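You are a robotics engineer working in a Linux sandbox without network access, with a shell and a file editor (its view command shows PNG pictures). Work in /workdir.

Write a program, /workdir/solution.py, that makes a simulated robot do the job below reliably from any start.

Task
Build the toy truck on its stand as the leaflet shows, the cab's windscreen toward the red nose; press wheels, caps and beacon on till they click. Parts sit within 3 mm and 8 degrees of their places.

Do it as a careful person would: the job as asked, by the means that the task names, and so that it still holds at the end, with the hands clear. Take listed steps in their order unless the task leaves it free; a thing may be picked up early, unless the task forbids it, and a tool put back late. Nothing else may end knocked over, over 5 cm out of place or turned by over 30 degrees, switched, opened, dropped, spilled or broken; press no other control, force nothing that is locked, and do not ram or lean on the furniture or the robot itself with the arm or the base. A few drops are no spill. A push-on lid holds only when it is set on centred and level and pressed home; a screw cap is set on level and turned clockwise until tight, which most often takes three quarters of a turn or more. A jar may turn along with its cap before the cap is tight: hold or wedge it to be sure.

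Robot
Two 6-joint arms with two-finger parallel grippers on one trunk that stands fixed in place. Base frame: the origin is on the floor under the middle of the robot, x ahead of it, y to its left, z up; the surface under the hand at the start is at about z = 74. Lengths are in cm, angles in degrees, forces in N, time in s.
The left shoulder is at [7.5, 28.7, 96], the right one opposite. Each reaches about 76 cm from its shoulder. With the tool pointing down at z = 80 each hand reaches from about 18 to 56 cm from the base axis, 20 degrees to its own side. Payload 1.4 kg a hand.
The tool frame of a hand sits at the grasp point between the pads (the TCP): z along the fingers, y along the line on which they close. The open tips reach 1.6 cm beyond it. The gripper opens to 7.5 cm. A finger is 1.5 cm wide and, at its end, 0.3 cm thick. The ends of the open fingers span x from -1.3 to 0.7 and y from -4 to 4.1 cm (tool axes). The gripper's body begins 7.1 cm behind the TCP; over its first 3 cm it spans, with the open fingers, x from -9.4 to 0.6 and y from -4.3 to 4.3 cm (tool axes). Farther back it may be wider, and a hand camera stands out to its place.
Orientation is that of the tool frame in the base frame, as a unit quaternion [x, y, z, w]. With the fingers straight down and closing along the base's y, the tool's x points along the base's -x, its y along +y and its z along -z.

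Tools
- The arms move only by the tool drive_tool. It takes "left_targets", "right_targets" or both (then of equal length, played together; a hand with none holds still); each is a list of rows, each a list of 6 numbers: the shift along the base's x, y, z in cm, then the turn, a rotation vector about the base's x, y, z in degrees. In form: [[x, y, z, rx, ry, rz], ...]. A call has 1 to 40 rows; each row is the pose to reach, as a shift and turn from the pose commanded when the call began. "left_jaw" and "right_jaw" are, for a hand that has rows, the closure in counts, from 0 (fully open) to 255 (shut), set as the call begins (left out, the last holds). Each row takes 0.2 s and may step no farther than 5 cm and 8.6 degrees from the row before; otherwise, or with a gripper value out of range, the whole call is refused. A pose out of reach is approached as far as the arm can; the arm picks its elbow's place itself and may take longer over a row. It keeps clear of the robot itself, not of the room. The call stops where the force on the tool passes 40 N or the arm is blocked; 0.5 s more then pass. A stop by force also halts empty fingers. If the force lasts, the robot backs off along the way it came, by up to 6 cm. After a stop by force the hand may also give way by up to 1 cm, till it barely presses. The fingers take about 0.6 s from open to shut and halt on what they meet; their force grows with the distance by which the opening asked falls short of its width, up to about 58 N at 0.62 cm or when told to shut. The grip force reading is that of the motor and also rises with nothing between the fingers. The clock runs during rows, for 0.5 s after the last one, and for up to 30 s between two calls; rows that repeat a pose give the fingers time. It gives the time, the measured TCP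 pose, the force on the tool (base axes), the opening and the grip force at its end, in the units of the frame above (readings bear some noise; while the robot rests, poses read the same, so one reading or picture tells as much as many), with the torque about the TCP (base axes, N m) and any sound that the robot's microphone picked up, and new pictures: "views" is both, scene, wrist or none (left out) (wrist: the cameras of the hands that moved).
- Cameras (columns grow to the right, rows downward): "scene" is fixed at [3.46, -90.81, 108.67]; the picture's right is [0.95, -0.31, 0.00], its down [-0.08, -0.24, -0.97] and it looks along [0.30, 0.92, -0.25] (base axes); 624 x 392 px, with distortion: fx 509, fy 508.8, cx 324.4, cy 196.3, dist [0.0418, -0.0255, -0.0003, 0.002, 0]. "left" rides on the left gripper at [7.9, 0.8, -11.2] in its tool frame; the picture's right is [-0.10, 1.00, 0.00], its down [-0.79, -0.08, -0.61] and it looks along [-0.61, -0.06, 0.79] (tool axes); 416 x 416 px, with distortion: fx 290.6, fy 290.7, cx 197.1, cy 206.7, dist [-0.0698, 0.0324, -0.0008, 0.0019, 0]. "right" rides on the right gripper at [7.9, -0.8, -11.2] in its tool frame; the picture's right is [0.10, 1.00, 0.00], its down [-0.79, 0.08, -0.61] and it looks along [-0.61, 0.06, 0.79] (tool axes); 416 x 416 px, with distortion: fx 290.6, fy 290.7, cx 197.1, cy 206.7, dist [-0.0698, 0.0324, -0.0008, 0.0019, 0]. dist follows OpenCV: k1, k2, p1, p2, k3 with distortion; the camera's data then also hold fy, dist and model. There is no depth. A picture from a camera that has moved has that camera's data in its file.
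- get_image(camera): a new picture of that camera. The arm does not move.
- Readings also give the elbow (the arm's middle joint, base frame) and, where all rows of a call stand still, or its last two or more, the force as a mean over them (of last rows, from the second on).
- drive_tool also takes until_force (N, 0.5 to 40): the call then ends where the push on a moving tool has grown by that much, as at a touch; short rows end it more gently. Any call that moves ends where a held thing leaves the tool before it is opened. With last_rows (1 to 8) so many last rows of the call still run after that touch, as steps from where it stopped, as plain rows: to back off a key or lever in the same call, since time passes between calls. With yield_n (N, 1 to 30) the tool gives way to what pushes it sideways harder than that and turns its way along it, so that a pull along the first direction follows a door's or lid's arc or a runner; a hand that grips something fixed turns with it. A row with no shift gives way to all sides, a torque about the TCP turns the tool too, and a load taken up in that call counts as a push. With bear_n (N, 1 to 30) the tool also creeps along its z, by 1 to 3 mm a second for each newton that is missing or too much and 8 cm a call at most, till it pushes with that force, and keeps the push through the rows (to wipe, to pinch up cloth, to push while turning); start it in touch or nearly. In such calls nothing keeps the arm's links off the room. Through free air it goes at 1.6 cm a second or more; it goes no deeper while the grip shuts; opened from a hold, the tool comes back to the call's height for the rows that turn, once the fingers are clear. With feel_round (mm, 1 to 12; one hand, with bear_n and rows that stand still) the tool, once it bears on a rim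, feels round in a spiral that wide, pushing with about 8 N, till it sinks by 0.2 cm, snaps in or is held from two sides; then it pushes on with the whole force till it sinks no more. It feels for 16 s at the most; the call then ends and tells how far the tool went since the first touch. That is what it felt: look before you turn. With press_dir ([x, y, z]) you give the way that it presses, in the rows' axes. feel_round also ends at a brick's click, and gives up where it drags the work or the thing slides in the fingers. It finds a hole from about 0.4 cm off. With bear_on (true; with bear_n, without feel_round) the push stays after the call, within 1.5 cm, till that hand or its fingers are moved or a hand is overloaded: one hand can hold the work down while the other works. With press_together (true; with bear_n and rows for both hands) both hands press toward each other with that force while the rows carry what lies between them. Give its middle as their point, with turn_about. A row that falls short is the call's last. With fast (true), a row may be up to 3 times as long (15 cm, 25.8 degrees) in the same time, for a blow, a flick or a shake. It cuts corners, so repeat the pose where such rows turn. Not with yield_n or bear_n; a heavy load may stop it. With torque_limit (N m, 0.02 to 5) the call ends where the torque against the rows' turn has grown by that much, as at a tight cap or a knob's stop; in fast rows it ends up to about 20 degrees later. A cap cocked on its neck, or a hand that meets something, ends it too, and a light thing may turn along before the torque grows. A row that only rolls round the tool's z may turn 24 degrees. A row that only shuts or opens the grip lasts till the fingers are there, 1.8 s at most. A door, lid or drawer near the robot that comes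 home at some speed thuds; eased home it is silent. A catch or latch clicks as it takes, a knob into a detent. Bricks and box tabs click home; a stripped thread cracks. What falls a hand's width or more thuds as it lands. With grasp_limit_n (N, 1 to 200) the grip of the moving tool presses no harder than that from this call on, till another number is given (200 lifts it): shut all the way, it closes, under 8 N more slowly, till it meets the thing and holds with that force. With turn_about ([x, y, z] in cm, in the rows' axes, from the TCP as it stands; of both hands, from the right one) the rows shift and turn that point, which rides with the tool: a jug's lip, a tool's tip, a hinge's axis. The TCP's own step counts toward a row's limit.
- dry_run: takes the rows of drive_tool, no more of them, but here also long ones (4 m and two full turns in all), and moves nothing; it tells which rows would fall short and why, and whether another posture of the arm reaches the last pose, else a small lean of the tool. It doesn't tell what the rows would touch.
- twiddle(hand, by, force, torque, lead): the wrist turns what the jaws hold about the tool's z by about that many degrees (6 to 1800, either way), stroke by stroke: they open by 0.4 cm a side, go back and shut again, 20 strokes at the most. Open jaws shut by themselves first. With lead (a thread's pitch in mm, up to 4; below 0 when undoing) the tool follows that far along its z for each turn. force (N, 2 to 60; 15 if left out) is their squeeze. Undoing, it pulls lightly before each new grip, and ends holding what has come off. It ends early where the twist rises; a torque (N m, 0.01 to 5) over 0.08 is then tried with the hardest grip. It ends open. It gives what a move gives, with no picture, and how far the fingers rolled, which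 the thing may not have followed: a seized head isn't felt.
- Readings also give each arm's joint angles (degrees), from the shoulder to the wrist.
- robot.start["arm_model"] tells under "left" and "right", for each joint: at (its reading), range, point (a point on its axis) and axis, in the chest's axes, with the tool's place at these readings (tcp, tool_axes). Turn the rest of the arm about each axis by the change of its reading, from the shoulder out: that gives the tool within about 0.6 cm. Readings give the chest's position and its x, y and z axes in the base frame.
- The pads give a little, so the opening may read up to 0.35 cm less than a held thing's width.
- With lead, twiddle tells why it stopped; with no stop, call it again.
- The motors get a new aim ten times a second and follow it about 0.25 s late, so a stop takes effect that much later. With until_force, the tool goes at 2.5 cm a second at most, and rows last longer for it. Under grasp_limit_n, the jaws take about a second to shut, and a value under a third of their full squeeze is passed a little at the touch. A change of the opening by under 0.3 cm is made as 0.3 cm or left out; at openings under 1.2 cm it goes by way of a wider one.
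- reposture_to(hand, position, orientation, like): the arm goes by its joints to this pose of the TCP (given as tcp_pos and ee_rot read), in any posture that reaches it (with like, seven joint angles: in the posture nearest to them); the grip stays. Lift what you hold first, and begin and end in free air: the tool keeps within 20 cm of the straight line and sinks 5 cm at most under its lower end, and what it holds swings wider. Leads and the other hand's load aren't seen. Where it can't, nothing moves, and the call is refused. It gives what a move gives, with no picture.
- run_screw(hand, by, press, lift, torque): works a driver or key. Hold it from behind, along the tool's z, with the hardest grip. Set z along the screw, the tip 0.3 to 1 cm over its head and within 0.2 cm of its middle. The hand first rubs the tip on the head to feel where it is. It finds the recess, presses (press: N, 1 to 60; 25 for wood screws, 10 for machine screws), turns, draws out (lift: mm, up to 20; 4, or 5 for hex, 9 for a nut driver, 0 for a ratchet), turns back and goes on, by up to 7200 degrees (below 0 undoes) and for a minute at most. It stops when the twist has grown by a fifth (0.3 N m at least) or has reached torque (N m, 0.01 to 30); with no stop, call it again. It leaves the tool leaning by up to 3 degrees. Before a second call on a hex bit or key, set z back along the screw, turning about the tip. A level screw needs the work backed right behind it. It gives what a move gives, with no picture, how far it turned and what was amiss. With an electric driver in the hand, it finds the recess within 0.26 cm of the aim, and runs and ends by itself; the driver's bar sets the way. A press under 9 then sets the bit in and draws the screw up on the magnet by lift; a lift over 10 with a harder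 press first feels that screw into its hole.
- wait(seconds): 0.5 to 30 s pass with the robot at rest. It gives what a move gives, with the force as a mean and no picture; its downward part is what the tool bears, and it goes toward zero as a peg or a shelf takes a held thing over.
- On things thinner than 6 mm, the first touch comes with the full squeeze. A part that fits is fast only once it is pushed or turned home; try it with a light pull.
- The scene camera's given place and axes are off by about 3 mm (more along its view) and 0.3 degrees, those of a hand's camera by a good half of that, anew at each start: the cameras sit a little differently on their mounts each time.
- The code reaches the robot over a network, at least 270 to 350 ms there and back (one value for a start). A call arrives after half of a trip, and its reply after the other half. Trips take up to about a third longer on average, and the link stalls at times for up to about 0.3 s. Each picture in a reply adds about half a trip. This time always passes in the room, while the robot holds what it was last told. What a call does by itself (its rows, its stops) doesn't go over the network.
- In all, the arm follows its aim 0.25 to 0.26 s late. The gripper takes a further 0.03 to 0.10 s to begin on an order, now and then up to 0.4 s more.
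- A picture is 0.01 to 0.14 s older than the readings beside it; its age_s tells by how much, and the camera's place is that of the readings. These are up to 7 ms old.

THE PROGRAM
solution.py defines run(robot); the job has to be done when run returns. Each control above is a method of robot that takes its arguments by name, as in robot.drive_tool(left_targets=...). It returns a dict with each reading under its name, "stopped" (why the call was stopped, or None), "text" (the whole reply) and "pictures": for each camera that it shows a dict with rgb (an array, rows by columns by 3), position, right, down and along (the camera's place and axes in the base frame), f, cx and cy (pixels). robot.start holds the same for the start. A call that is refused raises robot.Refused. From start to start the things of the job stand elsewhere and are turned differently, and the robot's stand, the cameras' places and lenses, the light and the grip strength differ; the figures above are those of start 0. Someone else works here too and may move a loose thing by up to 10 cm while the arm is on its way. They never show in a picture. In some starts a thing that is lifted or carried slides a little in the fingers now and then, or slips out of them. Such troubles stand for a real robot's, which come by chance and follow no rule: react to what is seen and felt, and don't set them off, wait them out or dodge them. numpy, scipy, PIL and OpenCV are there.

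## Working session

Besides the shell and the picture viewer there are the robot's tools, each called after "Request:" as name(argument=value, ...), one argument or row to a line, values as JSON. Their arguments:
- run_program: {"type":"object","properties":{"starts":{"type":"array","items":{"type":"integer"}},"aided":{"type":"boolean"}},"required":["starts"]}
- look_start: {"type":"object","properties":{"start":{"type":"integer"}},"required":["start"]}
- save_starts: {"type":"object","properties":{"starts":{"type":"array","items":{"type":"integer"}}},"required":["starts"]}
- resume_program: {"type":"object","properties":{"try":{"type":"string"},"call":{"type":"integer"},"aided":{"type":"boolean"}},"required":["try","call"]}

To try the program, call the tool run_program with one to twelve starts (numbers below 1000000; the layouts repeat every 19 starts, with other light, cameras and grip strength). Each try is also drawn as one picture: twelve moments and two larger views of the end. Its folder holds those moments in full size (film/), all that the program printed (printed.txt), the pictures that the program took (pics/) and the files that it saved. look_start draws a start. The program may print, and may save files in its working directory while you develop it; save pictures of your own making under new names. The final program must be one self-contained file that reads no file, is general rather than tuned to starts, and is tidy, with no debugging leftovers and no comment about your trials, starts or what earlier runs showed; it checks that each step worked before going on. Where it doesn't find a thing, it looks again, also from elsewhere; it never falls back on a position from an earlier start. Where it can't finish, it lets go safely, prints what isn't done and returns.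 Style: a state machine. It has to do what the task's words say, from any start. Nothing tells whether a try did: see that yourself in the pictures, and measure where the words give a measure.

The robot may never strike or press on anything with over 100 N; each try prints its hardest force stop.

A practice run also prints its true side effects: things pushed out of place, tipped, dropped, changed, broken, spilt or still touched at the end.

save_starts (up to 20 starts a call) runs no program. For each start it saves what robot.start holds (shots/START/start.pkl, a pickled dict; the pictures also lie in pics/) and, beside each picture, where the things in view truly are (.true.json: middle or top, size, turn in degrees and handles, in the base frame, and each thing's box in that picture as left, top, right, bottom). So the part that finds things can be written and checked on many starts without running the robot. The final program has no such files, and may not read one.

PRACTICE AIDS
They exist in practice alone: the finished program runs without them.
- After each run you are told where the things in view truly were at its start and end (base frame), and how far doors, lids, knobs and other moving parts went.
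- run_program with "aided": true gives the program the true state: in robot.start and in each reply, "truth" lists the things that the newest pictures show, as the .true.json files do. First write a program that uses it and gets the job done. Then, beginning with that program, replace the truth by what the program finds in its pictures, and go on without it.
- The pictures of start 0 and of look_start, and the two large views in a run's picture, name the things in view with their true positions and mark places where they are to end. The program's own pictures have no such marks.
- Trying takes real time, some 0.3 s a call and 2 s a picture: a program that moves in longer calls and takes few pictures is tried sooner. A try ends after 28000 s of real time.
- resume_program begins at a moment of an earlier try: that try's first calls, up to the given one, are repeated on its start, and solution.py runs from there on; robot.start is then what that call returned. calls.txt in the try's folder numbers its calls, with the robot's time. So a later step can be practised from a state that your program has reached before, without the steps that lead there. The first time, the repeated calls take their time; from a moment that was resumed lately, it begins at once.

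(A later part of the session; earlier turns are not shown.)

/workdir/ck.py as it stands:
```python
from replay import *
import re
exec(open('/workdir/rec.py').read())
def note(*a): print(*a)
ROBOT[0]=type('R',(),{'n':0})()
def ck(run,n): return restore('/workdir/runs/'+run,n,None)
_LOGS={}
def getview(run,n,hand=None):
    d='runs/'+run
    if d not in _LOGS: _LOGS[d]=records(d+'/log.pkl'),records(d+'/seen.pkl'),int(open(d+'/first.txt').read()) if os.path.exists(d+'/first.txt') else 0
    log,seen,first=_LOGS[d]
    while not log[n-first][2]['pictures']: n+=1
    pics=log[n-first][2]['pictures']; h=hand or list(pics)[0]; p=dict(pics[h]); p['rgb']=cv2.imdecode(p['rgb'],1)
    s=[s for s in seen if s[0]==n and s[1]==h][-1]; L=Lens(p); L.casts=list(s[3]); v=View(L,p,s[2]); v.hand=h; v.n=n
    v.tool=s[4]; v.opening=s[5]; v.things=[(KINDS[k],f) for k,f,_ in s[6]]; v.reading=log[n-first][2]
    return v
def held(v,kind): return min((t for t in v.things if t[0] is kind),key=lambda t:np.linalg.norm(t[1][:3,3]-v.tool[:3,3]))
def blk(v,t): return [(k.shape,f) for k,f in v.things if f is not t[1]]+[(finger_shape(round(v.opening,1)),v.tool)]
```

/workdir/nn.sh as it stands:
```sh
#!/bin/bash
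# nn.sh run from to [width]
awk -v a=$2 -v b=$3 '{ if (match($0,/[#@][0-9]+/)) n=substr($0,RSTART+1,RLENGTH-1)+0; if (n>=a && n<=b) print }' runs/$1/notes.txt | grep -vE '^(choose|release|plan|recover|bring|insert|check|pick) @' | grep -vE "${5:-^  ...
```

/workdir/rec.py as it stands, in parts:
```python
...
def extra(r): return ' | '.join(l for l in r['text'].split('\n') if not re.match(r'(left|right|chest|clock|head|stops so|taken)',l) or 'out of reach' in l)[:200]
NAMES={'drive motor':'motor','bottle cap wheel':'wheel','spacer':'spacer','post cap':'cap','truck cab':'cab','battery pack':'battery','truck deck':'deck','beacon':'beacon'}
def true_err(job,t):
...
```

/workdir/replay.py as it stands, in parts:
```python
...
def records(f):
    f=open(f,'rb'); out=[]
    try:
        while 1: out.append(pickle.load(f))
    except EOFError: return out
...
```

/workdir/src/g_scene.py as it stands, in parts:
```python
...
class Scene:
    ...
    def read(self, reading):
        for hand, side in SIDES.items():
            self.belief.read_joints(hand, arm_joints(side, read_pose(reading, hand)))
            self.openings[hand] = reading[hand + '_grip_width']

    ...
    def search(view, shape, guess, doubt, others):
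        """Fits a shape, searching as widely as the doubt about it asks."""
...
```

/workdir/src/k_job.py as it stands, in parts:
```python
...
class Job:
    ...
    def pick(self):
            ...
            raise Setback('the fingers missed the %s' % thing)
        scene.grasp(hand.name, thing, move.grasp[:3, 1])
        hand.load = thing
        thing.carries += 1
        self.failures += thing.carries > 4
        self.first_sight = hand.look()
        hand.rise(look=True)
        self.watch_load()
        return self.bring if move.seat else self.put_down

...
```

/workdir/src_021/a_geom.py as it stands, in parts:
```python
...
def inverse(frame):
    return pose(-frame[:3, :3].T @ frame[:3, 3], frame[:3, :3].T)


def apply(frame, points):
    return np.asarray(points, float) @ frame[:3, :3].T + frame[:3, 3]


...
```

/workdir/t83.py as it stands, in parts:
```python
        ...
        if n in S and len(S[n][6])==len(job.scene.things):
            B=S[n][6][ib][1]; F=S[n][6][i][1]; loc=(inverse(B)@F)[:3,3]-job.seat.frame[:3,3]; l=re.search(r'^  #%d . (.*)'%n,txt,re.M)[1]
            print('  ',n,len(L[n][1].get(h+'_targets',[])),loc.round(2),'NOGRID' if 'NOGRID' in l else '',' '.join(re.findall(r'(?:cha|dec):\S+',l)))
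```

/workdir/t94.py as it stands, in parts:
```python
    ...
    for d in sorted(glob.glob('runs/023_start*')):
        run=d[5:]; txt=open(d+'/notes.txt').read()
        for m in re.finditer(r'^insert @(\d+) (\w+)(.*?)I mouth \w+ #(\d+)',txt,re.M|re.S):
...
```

```bash
cd /workdir && export OMP_NUM_THREADS=1 OPENBLAS_NUM_THREADS=1; cat > t95.py <<'E'
from ck import *
import sys,glob
NAMES={'drive motor':'motor','bottle cap wheel':'wheel','spacer':'spacer','post cap':'cap','truck cab':'cab','battery pack':'battery','truck deck':'deck','beacon':'beacon'}
def things(r):
    tr=r.get('truth') or []; return tr.get('things',[]) if isinstance(tr,dict) else tr
for d in sorted(glob.glob('runs/02[0-9]_start*')):
    txt=open(d+'/notes.txt').read(); L=None
    for m in re.finditer(r'^  relocate #(\d+) (\w+) (.*)',txt,re.M):
        n=int(m[1]); sts=[x for x in re.finditer(r'^(\w+) @(\d+) (\w+) (\w+)',txt[:m.start()],re.M)]; st=sts[-1]
        if st[1] not in ('pick','bring','insert','put_down') or st[3]!=m[2]: continue
        if L is None: L=records(d+'/log.pkl'); S={s[0]:s for s in records(d+'/seen.pkl')}
        pk=[x for x in sts if x[1]=='pick'][-1]; h=st[4] if st[1]!='pick' else S[n][1]
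        n0=int(re.search(r'I jaws #(\d+)',txt[pk.start():])[1])+1
        def est(k):
            s=S[k]; c=[inverse(s[4])@f for name,f,_ in s[6] if name==m[2]]; return min(c,key=lambda f:np.linalg.norm(f[:3,3]))[:3,3]
        def tru(k):
            c=[apply(inverse(S[k][4]),np.array(x['centre'])) for x in things(L[k][2]) if NAMES.get(x['name'])==m[2]]
            c=min(c,key=np.linalg.norm,default=np.full(3,np.nan)); return c if np.linalg.norm(c)<6 else np.full(3,np.nan)
        nx=min([k for k in S if k>n]); old=re.search(r'^  #%d . (.*)'%n,txt,re.M)[1].split(); new=m[3].split()
        diff=[(a,b) for a,b in zip([o for o in old if o!='NOGRID'],new) if a!=b]
        print(d[5:].replace('start',''),n,st[1],m[2],diff[-1:],'est',(est(nx)-est(n)).round(2),'true',(tru(n)-tru(n0)).round(2))
E
python3 t95.py; grep -c "^press @" runs/02[0-9]_start*/notes.txt | grep -v ":0"
```

```text
020_0 175 bring wheel [('whe:26,45/15/5!', 'whe:58,95/35/1')] est [ 0.03 -0.01  0.14] true [ 0.26 -0.04 -0.04]
020_10 190 insert wheel [('whe:23,54/7/0!', 'whe:33,87/10/0')] est [ 0.01 -0.    0.01] true [-0.28 -0.05  0.04]
020_10 350 pick spacer [('spa:52,69/9/0', 'spa:70,81/8/1')] est [0.03 0.   0.17] true [ 0.02 -0.02  0.08]
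020_10 423 bring cap [('cap:25,76/8/1', 'cap:52,78/18/12')] est [-0.12 -0.    0.67] true [nan nan nan]
020_10 468 bring cap [('cap:23,41/7/0!', 'cap:35,80/10/0')] est [ 0.07  0.   -0.01] true [ 0.03  0.47 -0.23]
020_11 231 insert wheel [('whe:21,62/5/0!', 'whe:49,69/7/5')] est [ 0.35 -0.01  0.41] true [ 0.11 -0.28  0.07]
020_11 411 pick cap [('cap:54,64/21/0', 'cap:70,86/28/1')] est [-0.09 -0.01  0.16] true [nan nan nan]
020_11 429 put_down cap [('cap:24,89/6/1', 'cap:53,85/15/10')] est [-0.66  0.01  3.57] true [nan nan nan]
020_14 421 bring spacer [('spa:40,77/8/0', 'spa:50,89/9/0')] est [0.01 0.   0.01] true [-0.26 -0.52  0.18]
020_14 484 bring cap [('cap:24,85/6/0', 'cap:55,83/16/11')] est [-0.14 -0.    0.74] true [-0.38  0.28 -0.  ]
020_14 550 insert cap [('cap:26,66/10/0', 'cap:49,70/23/2')] est [ 0.33 -0.   -0.08] true [0.18 0.31 0.42]
020_14 566 put_down cap [('cap:7,35/2/0!', 'cap:27,88/11/0')] est [ 2.21 -0.11  1.98] true [-0.04 -0.08 -0.02]
020_3 439 bring cab [('cab:31,39/45/5!', 'cab:80,92/119/3')] est [ 0.02 -0.01  0.31] true [0.8  0.21 0.36]
020_4 240 bring wheel [('whe:47,58/27/1', 'whe:56,96/34/0')] est [ 0.02 -0.    0.05] true [ 0.02 -0.   -0.01]
020_4 354 bring spacer [('spa:47,68/8/1', 'spa:68,74/10/1')] est [0.04 0.   0.14] true [ 0.21 -0.03 -0.01]
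020_4 367 put_down spacer [('spa:51,58/10/0', 'spa:75,93/17/1')] est [-0.38  0.    2.73] true [-0.01 -0.03 -0.09]
020_4 379 bring spacer [('spa:53,77/10/0', 'spa:71,84/12/1')] est [ 0.   -0.    0.25] true [0.16 0.14 0.09]
020_4 388 put_down spacer [('spa:15,20/4/0!', 'spa:71,82/21/3')] est [ 0.12 -0.37  3.26] true [0.33 0.03 0.03]
020_4 469 bring cap [('cap:31,62/12/1', 'cap:57,77/17/3')] est [ 0.03 -0.01  0.01] true [0.14 0.02 0.02]
020_4 526 insert cap [('cap:27,65/10/0', 'cap:45,75/13/3')] est [ 0.02  0.   -0.15] true [nan nan nan]
020_4 635 bring cab [('cab:21,26/24/10!', 'cab:65,79/76/4')] est [-0.    0.    0.17] true [0.15 0.05 0.19]
020_5 227 insert wheel [('whe:19,56/4/0!', 'whe:54,76/6/3')] est [ 0.29 -0.01  0.48] true [ 0.4   0.12 -0.17]
020_5 229 put_down wheel [('whe:16,23/8/3!', 'whe:59,88/38/5')] est [0.69 0.09 2.31] true [-0.    0.06 -0.06]
020_9 371 insert wheel [('whe:27,81/5/0!', 'whe:75,93/9/3')] est [0.37 0.01 0.24] true [ 0.36 -0.32 -0.21]
020_9 373 put_down wheel [('whe:31,47/19/3!', 'whe:63,91/38/5')] est [ 1.03 -0.2   2.19] true [ 0.04  0.01 -0.18]
020_9 386 put_down wheel [('whe:37,45/21/4!', 'whe:62,89/34/1')] est [ 0.65 -0.18  3.13] true [ 0.05 -0.03  0.1 ]
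021_19 131 pick motor [('mot:27,57/27/4!', 'mot:49,79/51/3')] est [ 0.01  0.   -0.01] true [0.04 0.03 0.07]
021_19 472 put_down cap [('cap:5,35/0/0!', 'cap:55,63/13/2')] est [ 2.58 -0.23  1.37] true [-0.51  0.49  0.33]
021_19 484 put_down cap [('cap:15,34/1/0!', 'cap:58,72/16/13')] est [ 1.65 -0.04  0.88] true [0.13 0.03 0.15]
021_20 402 insert cap [('cap:23,92/7/0', 'cap:54,85/18/11')] est [-0.12  0.    0.7 ] true [0.2  0.61 0.01]
021_21 191 bring wheel [('whe:38,52/22/6!', 'whe:65,97/37/1')] est [ 0.01 -0.    0.21] true [0.06 0.12 0.18]
021_21 326 bring spacer [('spa:53,58/8/0', 'spa:75,83/9/1')] est [ 0.01 -0.    0.19] true [ 0.   -0.02  0.02]
021_23 111 pick motor [('mot:43,61/37/1', 'mot:59,82/52/1')] est [0.03 0.   0.42] true [-0.03  0.08  0.45]
021_23 368 bring cap [('cap:33,85/9/0', 'cap:59,87/17/13')] est [-0.13  0.    0.72] true [nan nan nan]
021_23 485 pick battery [('bat:27,49/9/11!', 'bat:63,93/23/7')] est [ 0.11 -0.01  0.4 ] true [ 0.03 -0.02  0.43]
021_25 106 put_down motor [('mot:49,75/58/4', 'mot:63,90/61/4')] est [2.23 0.01 2.2 ] true [ 0.07 -0.12 -0.04]
021_25 468 insert cap [('cap:31,69/9/0', 'cap:42,90/16/4')] est [-0.1   0.   -0.21] true [nan nan nan]
021_25 528 pick cap [('cap:40,71/19/1', 'cap:65,88/30/1')] est [-0.09 -0.01  0.25] true [nan nan nan]
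021_25 529 bring cap [('cap:27,44/12/0!', 'cap:52,71/24/1')] est [-0.19 -0.01  0.15] true [nan nan nan]
021_27 502 insert cap [('cap:19,78/6/0', 'cap:53,73/16/7')] est [-0.14 -0.    0.58] true [nan nan nan]
021_27 580 insert cab [('cab:38,55/58/2!', 'cab:70,85/105/2')] est [-0.01 -0.01 -0.04] true [ 0.97 -0.08 -0.05]
021_28 123 pick motor [('mot:28,45/25/2!', 'mot:55,76/49/3')] est [ 0.07 -0.01  0.03] true [ 0.06 -0.04 -0.04]
021_28 376 put_down motor [('mot:39,70/38/6', 'mot:48,88/48/2')] est [2.48 0.12 1.97] true [ 0.01 -0.02 -0.04]
021_35 341 insert spacer [('spa:51,78/21/0', 'spa:80,91/34/6')] est [ 0.08  0.   -0.53] true [-0.8  -0.03 -0.25]
021_35 453 insert cap [('cap:17,73/6/0', 'cap:48,71/19/3')] est [0.22 0.   0.01] true [nan nan nan]
021_35 461 put_down cap [('cap:3,13/0/0!', 'cap:56,99/24/3')] est [-1.53  0.16  2.03] true [nan nan nan]
021_35 570 insert cab [('cab:36,70/37/3', 'cab:66,82/68/2')] est [ 0.05 -0.01  0.11] true [0.01 0.12 0.  ]
021_35 571 insert cab [('cab:37,55/37/0!', 'cab:58,87/59/1')] est [-0.1   0.   -0.03] true [-0.05  0.08  0.09]
021_36 398 insert spacer [('spa:45,73/15/0', 'spa:76,81/30/9')] est [ 0.05 -0.   -0.71] true [-0.25 -0.16 -0.02]
021_36 476 bring spacer [('spa:41,55/18/0', 'spa:82,95/38/0')] est [ 0.01 -0.    0.01] true [-0.17  0.11 -0.1 ]
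runs/020_start10/notes.txt:12
runs/020_start13/notes.txt:1
runs/020_start4/notes.txt:2
runs/020_start5/notes.txt:1
runs/021_start25/notes.txt:1
runs/021_start27/notes.txt:1
runs/023_start24/notes.txt:1
runs/023_start30/notes.txt:1
runs/023_start33/notes.txt:2
runs/023_start44/notes.txt:1Traceback (most recent call last):
  File "/workdir/t95.py", line 7, in <module>
    txt=open(d+'/notes.txt').read(); L=None
        ~~~~^^^^^^^^^^^^^^^^
FileNotFoundError: [Errno 2] No such file or directory: 'runs/022_start28/notes.txt'
```

```bash
cd /workdir && export OMP_NUM_THREADS=1 OPENBLAS_NUM_THREADS=1; sed -i "s/02\[0-9\]_start/023_start/" t95.py; python3 t95.py; for r in 24 30 44; do grep -A3 -B12 "^press @" runs/023_start$r/notes.txt | grep -vE "^  #" | cut -c1-120; done; grep -n "match" src/d_vision.py
```

```text
023_22 206 insert wheel [('whe:29,53/10/0!', 'whe:40,91/14/1')] est [ 0.01 -0.   -0.01] true [-0.48 -0.4   0.13]
023_24 206 put_down wheel [('whe:33,69/16/1', 'whe:49,82/25/0')] est [3.28 0.05 1.59] true [ 0.4  -0.28 -0.29]
023_24 582 bring cap [('cap:17,52/6/1!', 'cap:51,61/20/1')] est [-0.04  0.    0.06] true [-0.15 -0.38 -0.01]
023_30 192 put_down wheel [('whe:47,71/27/1', 'whe:53,89/31/1')] est [2.29 0.   1.58] true [ 0.08 -0.3  -0.04]
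023_30 521 pick cap [('cap:35,81/9/2', 'cap:61,86/22/8')] est [-0.18 -0.01  0.62] true [nan nan nan]
023_33 215 insert wheel [('whe:25,83/7/0', 'whe:66,83/12/6')] est [0.2  0.   0.65] true [-0.35  0.06 -0.01]
023_33 217 put_down wheel [('whe:22,29/14/2!', 'whe:58,86/34/9')] est [ 0.16 -0.33  1.97] true [-0.   -0.06  0.06]
023_33 432 insert cap [('cap:25,81/7/0', 'cap:54,79/16/12')] est [-0.17 -0.    0.77] true [nan nan nan]
023_33 738 insert cap [('cap:24,79/8/0', 'cap:54,77/21/7')] est [-0.13 -0.    0.58] true [nan nan nan]
023_44 430 insert cap [('cap:21,53/8/0!', 'cap:53,74/21/1')] est [-0.05  0.    0.1 ] true [nan nan nan]
023_44 605 bring cab [('cab:44,72/45/13', 'cab:69,86/71/1')] est [-0.06 -0.01  0.09] true [ 0.31 -0.26  0.24]
023_54 285 bring wheel [('whe:48,68/20/0', 'whe:55,98/23/1')] est [0.01 0.01 0.  ] true [-0.58 -0.26  0.11]
023_54 411 bring cap [('cap:24,64/11/1', 'cap:41,79/19/1')] est [-0.06 -0.   -0.12] true [nan nan nan]
023_54 444 put_down cap [('cap:39,79/14/0', 'cap:59,84/23/5')] est [-0.8  -0.14  2.89] true [nan nan nan]
023_54 486 pick cap [('cap:16,51/4/0!', 'cap:40,90/11/12')] est [-0.05 -0.    0.74] true [nan nan nan]
023_54 500 insert cap [('cap:29,50/14/1!', 'cap:48,65/19/0')] est [ 0.   -0.    0.06] true [nan nan nan]
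023_66 551 insert battery [('bat:45,67/10/1', 'bat:72,91/18/2')] est [ 0.08  0.   -0.01] true [-0.44  0.32 -0.14]
023_66 552 insert battery [('bat:33,52/9/2!', 'bat:53,75/14/3')] est [-0.02  0.02  0.22] true [-0.48  0.29 -0.11]
023_66 553 insert battery [('bat:25,36/6/0!', 'bat:61,90/16/2')] est [-0.1  -0.03 -0.08] true [-0.44  0.27 -0.18]
023_66 579 insert battery [('bat:41,64/11/1', 'bat:57,79/16/1')] est [-0.    0.01  0.13] true [ 0.1  -0.09  0.02]
  I   adv #587 off [ 0.06 -0.06  0.31] ang 0.3 F [ 2. -2.  1.] w 1.15 
  I   adv #588 off [ 0.06 -0.04  0.11] ang 0.3 F [ 2. -4.  2.] w 1.15 
  I push #589 None [ -0.  -0. -18.] [-0.07 -0.21 -0.08] 
  I push #590 None [ -0.  -0. -28.] [-0.03 -0.18 -0.09] 
release @590 cap right
  I in #590 off [ 0.16 -0.03  0.01] ang 0.6 F [1. 0. 2.] w 1.15 
check @592 cap right
  I verdict #592 cap True 0.94747996
  I sits cap #592 off [-0.  -0.   0.2] ang 0.0 F [-0.  1. -2.] w 1.86 
press @592 cap right
  I push #598 None [ -0.  -0. -18.] [ 0.02  0.05 -0.07] heard: snap
  I   adv #528 off [-0.01  0.01  0.36] ang 0.1 F [0. 0. 1.] w 1.16 
  I   adv #529 off [-0.03 -0.03  0.05] ang 0.2 F [0. 0. 1.] w 1.16 
  I push #530 None [ -0.  -0. -18.] [-0.24  0.13 -0.38] 
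  I push #531 None [ -0.  -0. -28.] [-0.23  0.18 -0.3 ] 
release @531 cap right
  I in #531 off [-0.19 -0.26 -0.21] ang 0.9 F [ 2. -1. -1.] w 1.16 
check @533 cap right
  I verdict #533 cap True 0.9791285
  I sits cap #533 off [ 0.12 -0.05  0.21] ang 0.1 F [-0.  1. -2.] w 1.85 
press @533 cap right
  I push #539 None [ -0.  -0. -18.] [ 0.03  0.12 -0.03] heard: snap
  I   adv #435 off [0.03 0.03 0.52] ang 0.2 F [ 1. -1.  1.] w 1.15 
  I   adv #436 off [0.04 0.03 0.22] ang 0.3 F [ 2. -6.  1.] w 1.15 
  I push #437 None [ -0.  -0. -18.] [-0.01 -0.09  0.02] 
  I push #438 None [ -0.  -0. -28.] [-0.03  0.01  0.04] 
release @438 cap right
  I in #438 off [-0.02 -0.04  0.14] ang 0.3 F [ 2. -1.  0.] w 1.15 
check @440 cap right
  I verdict #440 cap True 0.99186677
  I sits cap #440 off [-0.  -0.   0.2] ang 0.0 F [-0. -2. -2.] w 1.82 
press @440 cap right
  I push #446 None [ -0.  -0. -18.] [ 0.13 -0.11 -0.04] heard: snap
201:    def match(self, frame, width):
272:    match is the share that was found with any colours.
281:        self.quality = self.match = self.support = self.expected = 0.0
289:                                        zip(*(scan.match(self.frame, width) for scan in scans)))
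298:            self.match = telling @ np.concatenate([scan.found(self.frame) for scan in scans]) / self.expected
```

```bash
cd /workdir && ./nn.sh 023_start66 215 262 130; ./nn.sh 023_start54 425 442 130;  ./nn.sh 023_start44 478 497 130
```

```text
study @218 wheel left
 move wheel right w 4.2 cost 10.9 z [0.26 0.66 -0.71] [0.72 0.17 -0.67] from [44.1 21. 77.2] to [62.9 -0.1 78.2] seat
 I jaws #224 4.05 56.9 
 I mouth wheel #231 off [0.05 0.01 1.21] ang 0.3 F [-2. 0. 5.] w 4.05 
 I adv #232 off [-0.01 -0.04 0.43] ang 0.7 F [-3. 1. 5.] w 4.05 
 I adv #233 off [-0.02 -0.32 0.23] ang 0.7 F [-3. 1. 6.] w 4.05 
 I in #233 off [-0.02 -0.32 0.23] ang 0.7 F [-3. 1. 6.] w 4.05 
 I verdict #235 wheel True 0.8057659
 I sits wheel #235 off [-0.15 0.14 0.14] ang 2.0 F [-2. 2. 2.] w 4.74 
squeeze @235 wheel right
 SETBACK @235 squeeze: no room to press the part home
 I verdict #237 wheel True 0.7200528
 I sits wheel #237 off [-0.12 0.15 0.29] ang 1.5 F [0. -2. 1.] w 4.74 
squeeze @237 wheel right
 SETBACK @237 squeeze: no room to press the part home
 I verdict #239 wheel True 0.72892797
 I sits wheel #239 off [-0.11 0.14 0.34] ang 2.0 F [1. -2. -4.] w 4.74 
squeeze @239 wheel right
 SETBACK @239 squeeze: no room to press the part home
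 I verdict #241 wheel True 0.7348948
 I sits wheel #241 off [-0.1 0.14 0.36] ang 2.4 F [1. -1. -4.] w 4.74 
squeeze @241 wheel right
 SETBACK @241 squeeze: no room to press the part home
 I verdict #243 wheel True 0.7377252
 I sits wheel #243 off [-0.1 0.14 0.37] ang 2.7 F [1. -1. -4.] w 4.74 
squeeze @243 wheel right
 SETBACK @243 squeeze: no room to press the part home
 I verdict #245 wheel True 0.7352225
 I sits wheel #245 off [-0.1 0.14 0.37] ang 2.9 F [1. -1. -4.] w 4.74 
squeeze @245 wheel right
 SETBACK @245 squeeze: no room to press the part home
 I verdict #247 wheel True 0.7349563
 I sits wheel #247 off [-0.1 0.14 0.37] ang 2.8 F [-0. -2. 1.] w 4.74 
squeeze @247 wheel right
 I jaws #252 3.75 56.6 heard: snap
 I verdict #254 wheel True 0.7188147
 I sits wheel #254 off [0. 0. 0.] ang 0.0 F [-1. 0. 5.] w 4.95 
study @254 wheel right
 move wheel left w 4.2 cost 4.1 z [0.76 0. -0.65] [0. -0.64 -0.77] from [51.4 26.9 75.9] to [47.1 21.1 77.3] rest
 I jaws #260 4.08 56.3 
put_down @262 wheel left
 I mouth cap #425 off [-0.04 0.08 1.14] ang 0.3 F [1. -6. 1.] w 1.18 
 I adv #426 off [-0.11 0.15 1.1] ang 1.7 F [4. 1. 8.] w 1.18 
 I adv #427 off [-0.12 0.19 1.09] ang 0.8 F [0. -2. -1.] w 1.18 
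 I mouth cap #434 off [0.04 0.01 1.14] ang 0.3 F [0. 3. 2.] w 1.18 
 I adv #435 off [-0.07 0.08 1.12] ang 1.9 F [3. 3. 6.] w 1.18 
 I adv #436 off [0.03 0.05 1.45] ang 0.8 F [1. -4. -1.] w 1.18 
 I mouth cap #439 off [-0.07 -0.01 1.16] ang 0.2 F [1. -2. 3.] w 1.18 
 I adv #440 off [-0.15 0.09 1.15] ang 1.5 F [3. 1. 8.] w 1.18 
 I adv #441 off [-0. 0.09 1.32] ang 0.2 F [1. -8. 0.] w 1.18 
 SETBACK @441 insert: the cap does not go in
put_down @442 cap right
 I adv #478 off [0.01 -0.02 1.11] ang 0.8 F [-0. 1. -1.] w 1.15 
 I mouth cap #482 off [0.01 -0.09 1.05] ang 0.3 F [0. -0. 2.] w 1.15 
 I adv #483 off [0.13 -0.04 0.93] ang 1.2 F [-1. -1. 5.] w 1.15 
 I adv #484 off [-0.03 0.01 1.21] ang 0.1 F [-0. -0. -0.] w 1.15 
 I mouth cap #485 off [0.03 0.07 1.11] ang 0.2 F [1. -3. 2.] w 1.15 
 I adv #486 off [0.14 0.07 0.91] ang 1.5 F [-0. -5. 6.] w 1.15 
 I adv #487 off [0. 0.06 1.16] ang 0.5 F [-0. 1. -1.] w 1.15 
 I mouth cap #489 off [0.11 -0.03 1.08] ang 0.2 F [0. 0. 0.] w 1.15 
 I adv #490 off [0.21 0.02 0.92] ang 1.0 F [0. -3. 5.] w 1.15 
 I adv #491 off [0.05 0.02 1.16] ang 0.4 F [-1. 2. -2.] w 1.15 
 I mouth cap #494 off [-0.07 -0.03 1.13] ang 0.1 F [-1. 1. 0.] w 1.15 
 I adv #495 off [0.05 0.05 0.93] ang 1.5 F [0. 1. 4.] w 1.15 
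 I adv #496 off [-0.24 0.04 1.16] ang 0.3 F [1. 1. -1.] w 1.15 
 SETBACK @496 insert: the cap does not go in
put_down @497 cap left
```

```bash
cd /workdir && export OMP_NUM_THREADS=1 OPENBLAS_NUM_THREADS=1; ./nn.sh 023_start33 449 475 150; python3 show.py 023_start33 3 2 60,60,360,320 450 451 452 453 454 455; sed -n 1,135p src/d_vision.py
```

```text
 SETBACK @449 press: the cap did not click
 I verdict #450 cap False 0.73053193
 I verdict #451 cap False 0.6976952
 SETBACK @451 check: the cap does not sit in its place
study @451 cap right
 move cap right w 1.3 cost 1.3 z [0.05 -0.19 -0.98] [0.17 -0.02 -0.99] from [42.9 -47. 74.6] to [46.2 0.3 80.7] seat
 I jaws #456 1.18 57.1 
 I mouth cap #463 off [0.04 0.03 1.16] ang 0.2 F [-3. 4. 4.] w 1.18 
 I adv #464 off [0.06 0.05 1.12] ang 0.3 F [-1. 2. 14.] w 1.18 
 I adv #465 off [-0.11 0.06 1.39] ang 0.6 F [4. -5. -1.] w 1.18 
 I mouth cap #466 off [-0.02 -0.03 1.17] ang 0.1 F [-2. 4. 8.] w 1.18 
 I adv #467 off [-0.01 -0.01 1.12] ang 0.2 F [-0. 0. 16.] w 1.18 
 I adv #468 off [-0.07 -0.02 1.4] ang 0.3 F [5. -5. 3.] w 1.18 
 I mouth cap #470 off [0.01 -0.03 1.16] ang 0.2 F [-2. 3. 8.] w 1.18 
 I adv #471 off [0.03 -0.02 1.14] ang 0.3 F [3. -4. 16.] w 1.18 
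 I adv #472 off [0. -0.05 1.36] ang 0.2 F [4. -5. 5.] w 1.18 

# ---------------------------------------------------------------- vision

MAT_TINT = np.array([-0.42, -0.17, np.log(110)])
MARGIN = 10


def chroma(rgb):
    """Log ratios of red and blue to green."""
    logs = np.log(rgb + 4)
    return logs[..., 0] - logs[..., 1], logs[..., 2] - logs[..., 1]


def colour_shares(rgb):
    """For balanced colours, how far each pixel belongs to each of COLOURS (0 to 1)."""
    a, b = chroma(rgb)
    light = rgb.mean(axis=-1)
    lit = ramp(rgb.max(axis=-1), 22, 40)
    neutral = ramp(np.hypot(a - 0.01, b), 0.2, 0.1)
    shares = {
        'any': np.ones_like(a),
        'mat': ramp(a, -0.12, -0.26) * ramp(b, -0.42, -0.32) * ramp(b, 0.12, 0.0),
        'wood': ramp(a, -0.16, -0.02) * ramp(a, 0.42, 0.3) * ramp(b, -0.14, -0.22) * ramp(b, -0.7, -0.55) * lit,
        'red': ramp(a, 0.3, 0.5) * ramp(b + 0.15 * a, -0.36, -0.2) * lit,
        'orange': ramp(a, 0.24, 0.38) * ramp(b + 0.15 * a, -0.2, -0.36) * lit,
        'yellow': ramp(b, -0.45, -0.65) * ramp(a, -0.2, -0.05) * ramp(a, 0.42, 0.3) * lit,
        'blue': ramp(b, 0.1, 0.28) * ramp(a, -0.03, -0.16),
        'green': ramp(b, -0.27, -0.4) * ramp(a, -0.25, -0.42) * lit,
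        'white': neutral * ramp(light, 45, 80),
        'bright': neutral * ramp(light, 90, 115),
        'grey': ramp(np.hypot(a + 0.05, b), 0.26, 0.14) * ramp(light, 25, 45),
        'black': ramp(np.hypot(a, b), 0.34, 0.18) * ramp(light, 100, 75),
    }
    return np.stack([shares[name] for name in COLOURS], axis=-1).astype(np.float32)


class Lens:
    """Takes distortion, colour cast and exposure out of one camera's pictures, going by the green mat."""

    def __init__(self, picture):
        height, width = picture['rgb'].shape[:2]
        self.f = picture['f']
        self.centre = np.array([picture['cx'], picture['cy']]) + MARGIN
        given = np.array([[self.f, 0, picture['cx']], [0, picture.get('fy', self.f), picture['cy']], [0, 0, 1]])
        ideal = np.array([[self.f, 0, self.centre[0]], [0, self.f, self.centre[1]], [0, 0, 1]])
        self.size = (width + 2 * MARGIN, height + 2 * MARGIN)
        self.maps = cv2.initUndistortRectifyMap(given, np.array(picture.get('dist', np.zeros(5)), float), None,
                                                ideal, self.size, cv2.CV_32FC1)
        self.inside = ((self.maps[0] > 3) & (self.maps[0] < width - 4)
                       & (self.maps[1] > 3) & (self.maps[1] < height - 4))
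        self.casts = []

    def develop(self, picture):
        rgb = cv2.remap(picture['rgb'].astype(np.float32), *self.maps, cv2.INTER_CUBIC,
                        borderMode=cv2.BORDER_REPLICATE).clip(0, 255)
        coarse = cv2.resize(rgb, None, fx=0.25, fy=0.25, interpolation=cv2.INTER_AREA)
        a, b = chroma(coarse)
        on_mat = (a < -0.22) & (coarse[..., 1] > 50) & (np.abs(b + 0.17) < 0.22)
        if on_mat.mean() > 0.04:
            self.casts.append([np.median(a[on_mat]), np.median(b[on_mat]), np.log(np.percentile(coarse[on_mat, 1], 80))])
        red, blue, light = np.median(self.casts[-15:], axis=0) - MAT_TINT if self.casts else np.zeros(3)
        return rgb * np.exp(-light - np.array([red, 0, blue])).astype(np.float32)


class View:
    """A picture and the pose of its camera."""

    def __init__(self, lens, picture, camera):
        self.lens, self.camera = lens, camera
        self.rgb = lens.develop(picture)
        self.smooth = cv2.GaussianBlur(self.rgb, (0, 0), 0.6)
        self.shares = colour_shares(self.smooth)
        light = np.log(self.rgb.clip(0).sum(axis=2) + 10)
        self.ridges = cv2.GaussianBlur(light, (0, 0), 0.7) - cv2.GaussianBlur(light, (0, 0), 1.6)
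        self.bare = cv2.erode(colour_shares(cv2.blur(self.rgb, (5, 5)))[..., COLOURS.index('mat')], np.ones((5, 5)))

    def share(self, colour):
        return self.shares[..., COLOURS.index(colour)]

    def project(self, points):
        local = apply(inverse(self.camera), points)
        return self.lens.centre + self.lens.f * local[..., :2] / np.maximum(local[..., 2:], 0.5)

    def rays(self, pixels):
        flat = (np.asarray(pixels, float) - self.lens.centre) / self.lens.f
        return unit(np.concatenate([flat, np.ones_like(flat[..., :1])], axis=-1)) @ self.camera[:3, :3].T

    def on_level(self, pixels, height):
        rays, eye = self.rays(pixels), self.camera[:3, 3]
        return eye + rays * (height - eye[2]) / np.minimum(rays[..., 2:], -1e-3)

    def sees(self, points, others=()):
        """Which points lie in the picture with nothing known in front of them."""
        pixels = np.round(self.project(points)).astype(int)
        seen = ((pixels >= 0) & (pixels < self.lens.size)).all(axis=1)
        seen &= (points - self.camera[:3, 3]) @ self.camera[:3, 2] > 1
        seen[seen] = self.lens.inside[pixels[seen, 1], pixels[seen, 0]]
        eye = self.camera[:3, 3]
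        rays = unit(points - eye)
        for shape, frame in others:
            to_middle = apply(frame, shape.middle) - eye
            near = seen & (to_middle @ to_middle - (rays @ to_middle) ** 2 < (shape.radius + 0.2) ** 2)
            if near.any():
                back = inverse(frame)
                seen[near] = ~shape.hides(apply(back, eye), apply(back, points[near]), grow=0.05, short=0.2)
        return seen


def sample(image, pixels):
    return cv2.remap(image, pixels[..., 0].astype(np.float32), pixels[..., 1].astype(np.float32),
                     cv2.INTER_LINEAR, borderMode=cv2.BORDER_REPLICATE)


class Edges:
    """The edge points of a shape that a view should show, and what it shows across each of them."""

    STEP = 0.5

    def __init__(self, view, shape, frame, reach, others=()):
        self.view = view
        eye = apply(inverse(frame), view.camera[:3, 3])
        sight = eye - shape.points
        left, right = (sight * shape.left).sum(axis=1) > 0, (sight * shape.right).sum(axis=1) > 0
        index = np.flatnonzero((left != right) | (left & shape.sharp))
        index = index[view.sees(apply(frame, shape.points[index]), others)]
        if len(index):
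            index = index[~shape.hides(eye, shape.points[index], grow=-0.01)]
        self.points, self.weights = shape.points[index], shape.weights[index]
        if not len(index):
            return
        self.pixels = view.project(apply(frame, self.points))
        along = view.project(apply(frame, self.points + 0.01 * shape.tangents[index])) - self.pixels
        along = unit(along)
        rightward = np.c_[-along[:, 1], along[:, 0]]
        left, right = left[index], right[index]
```

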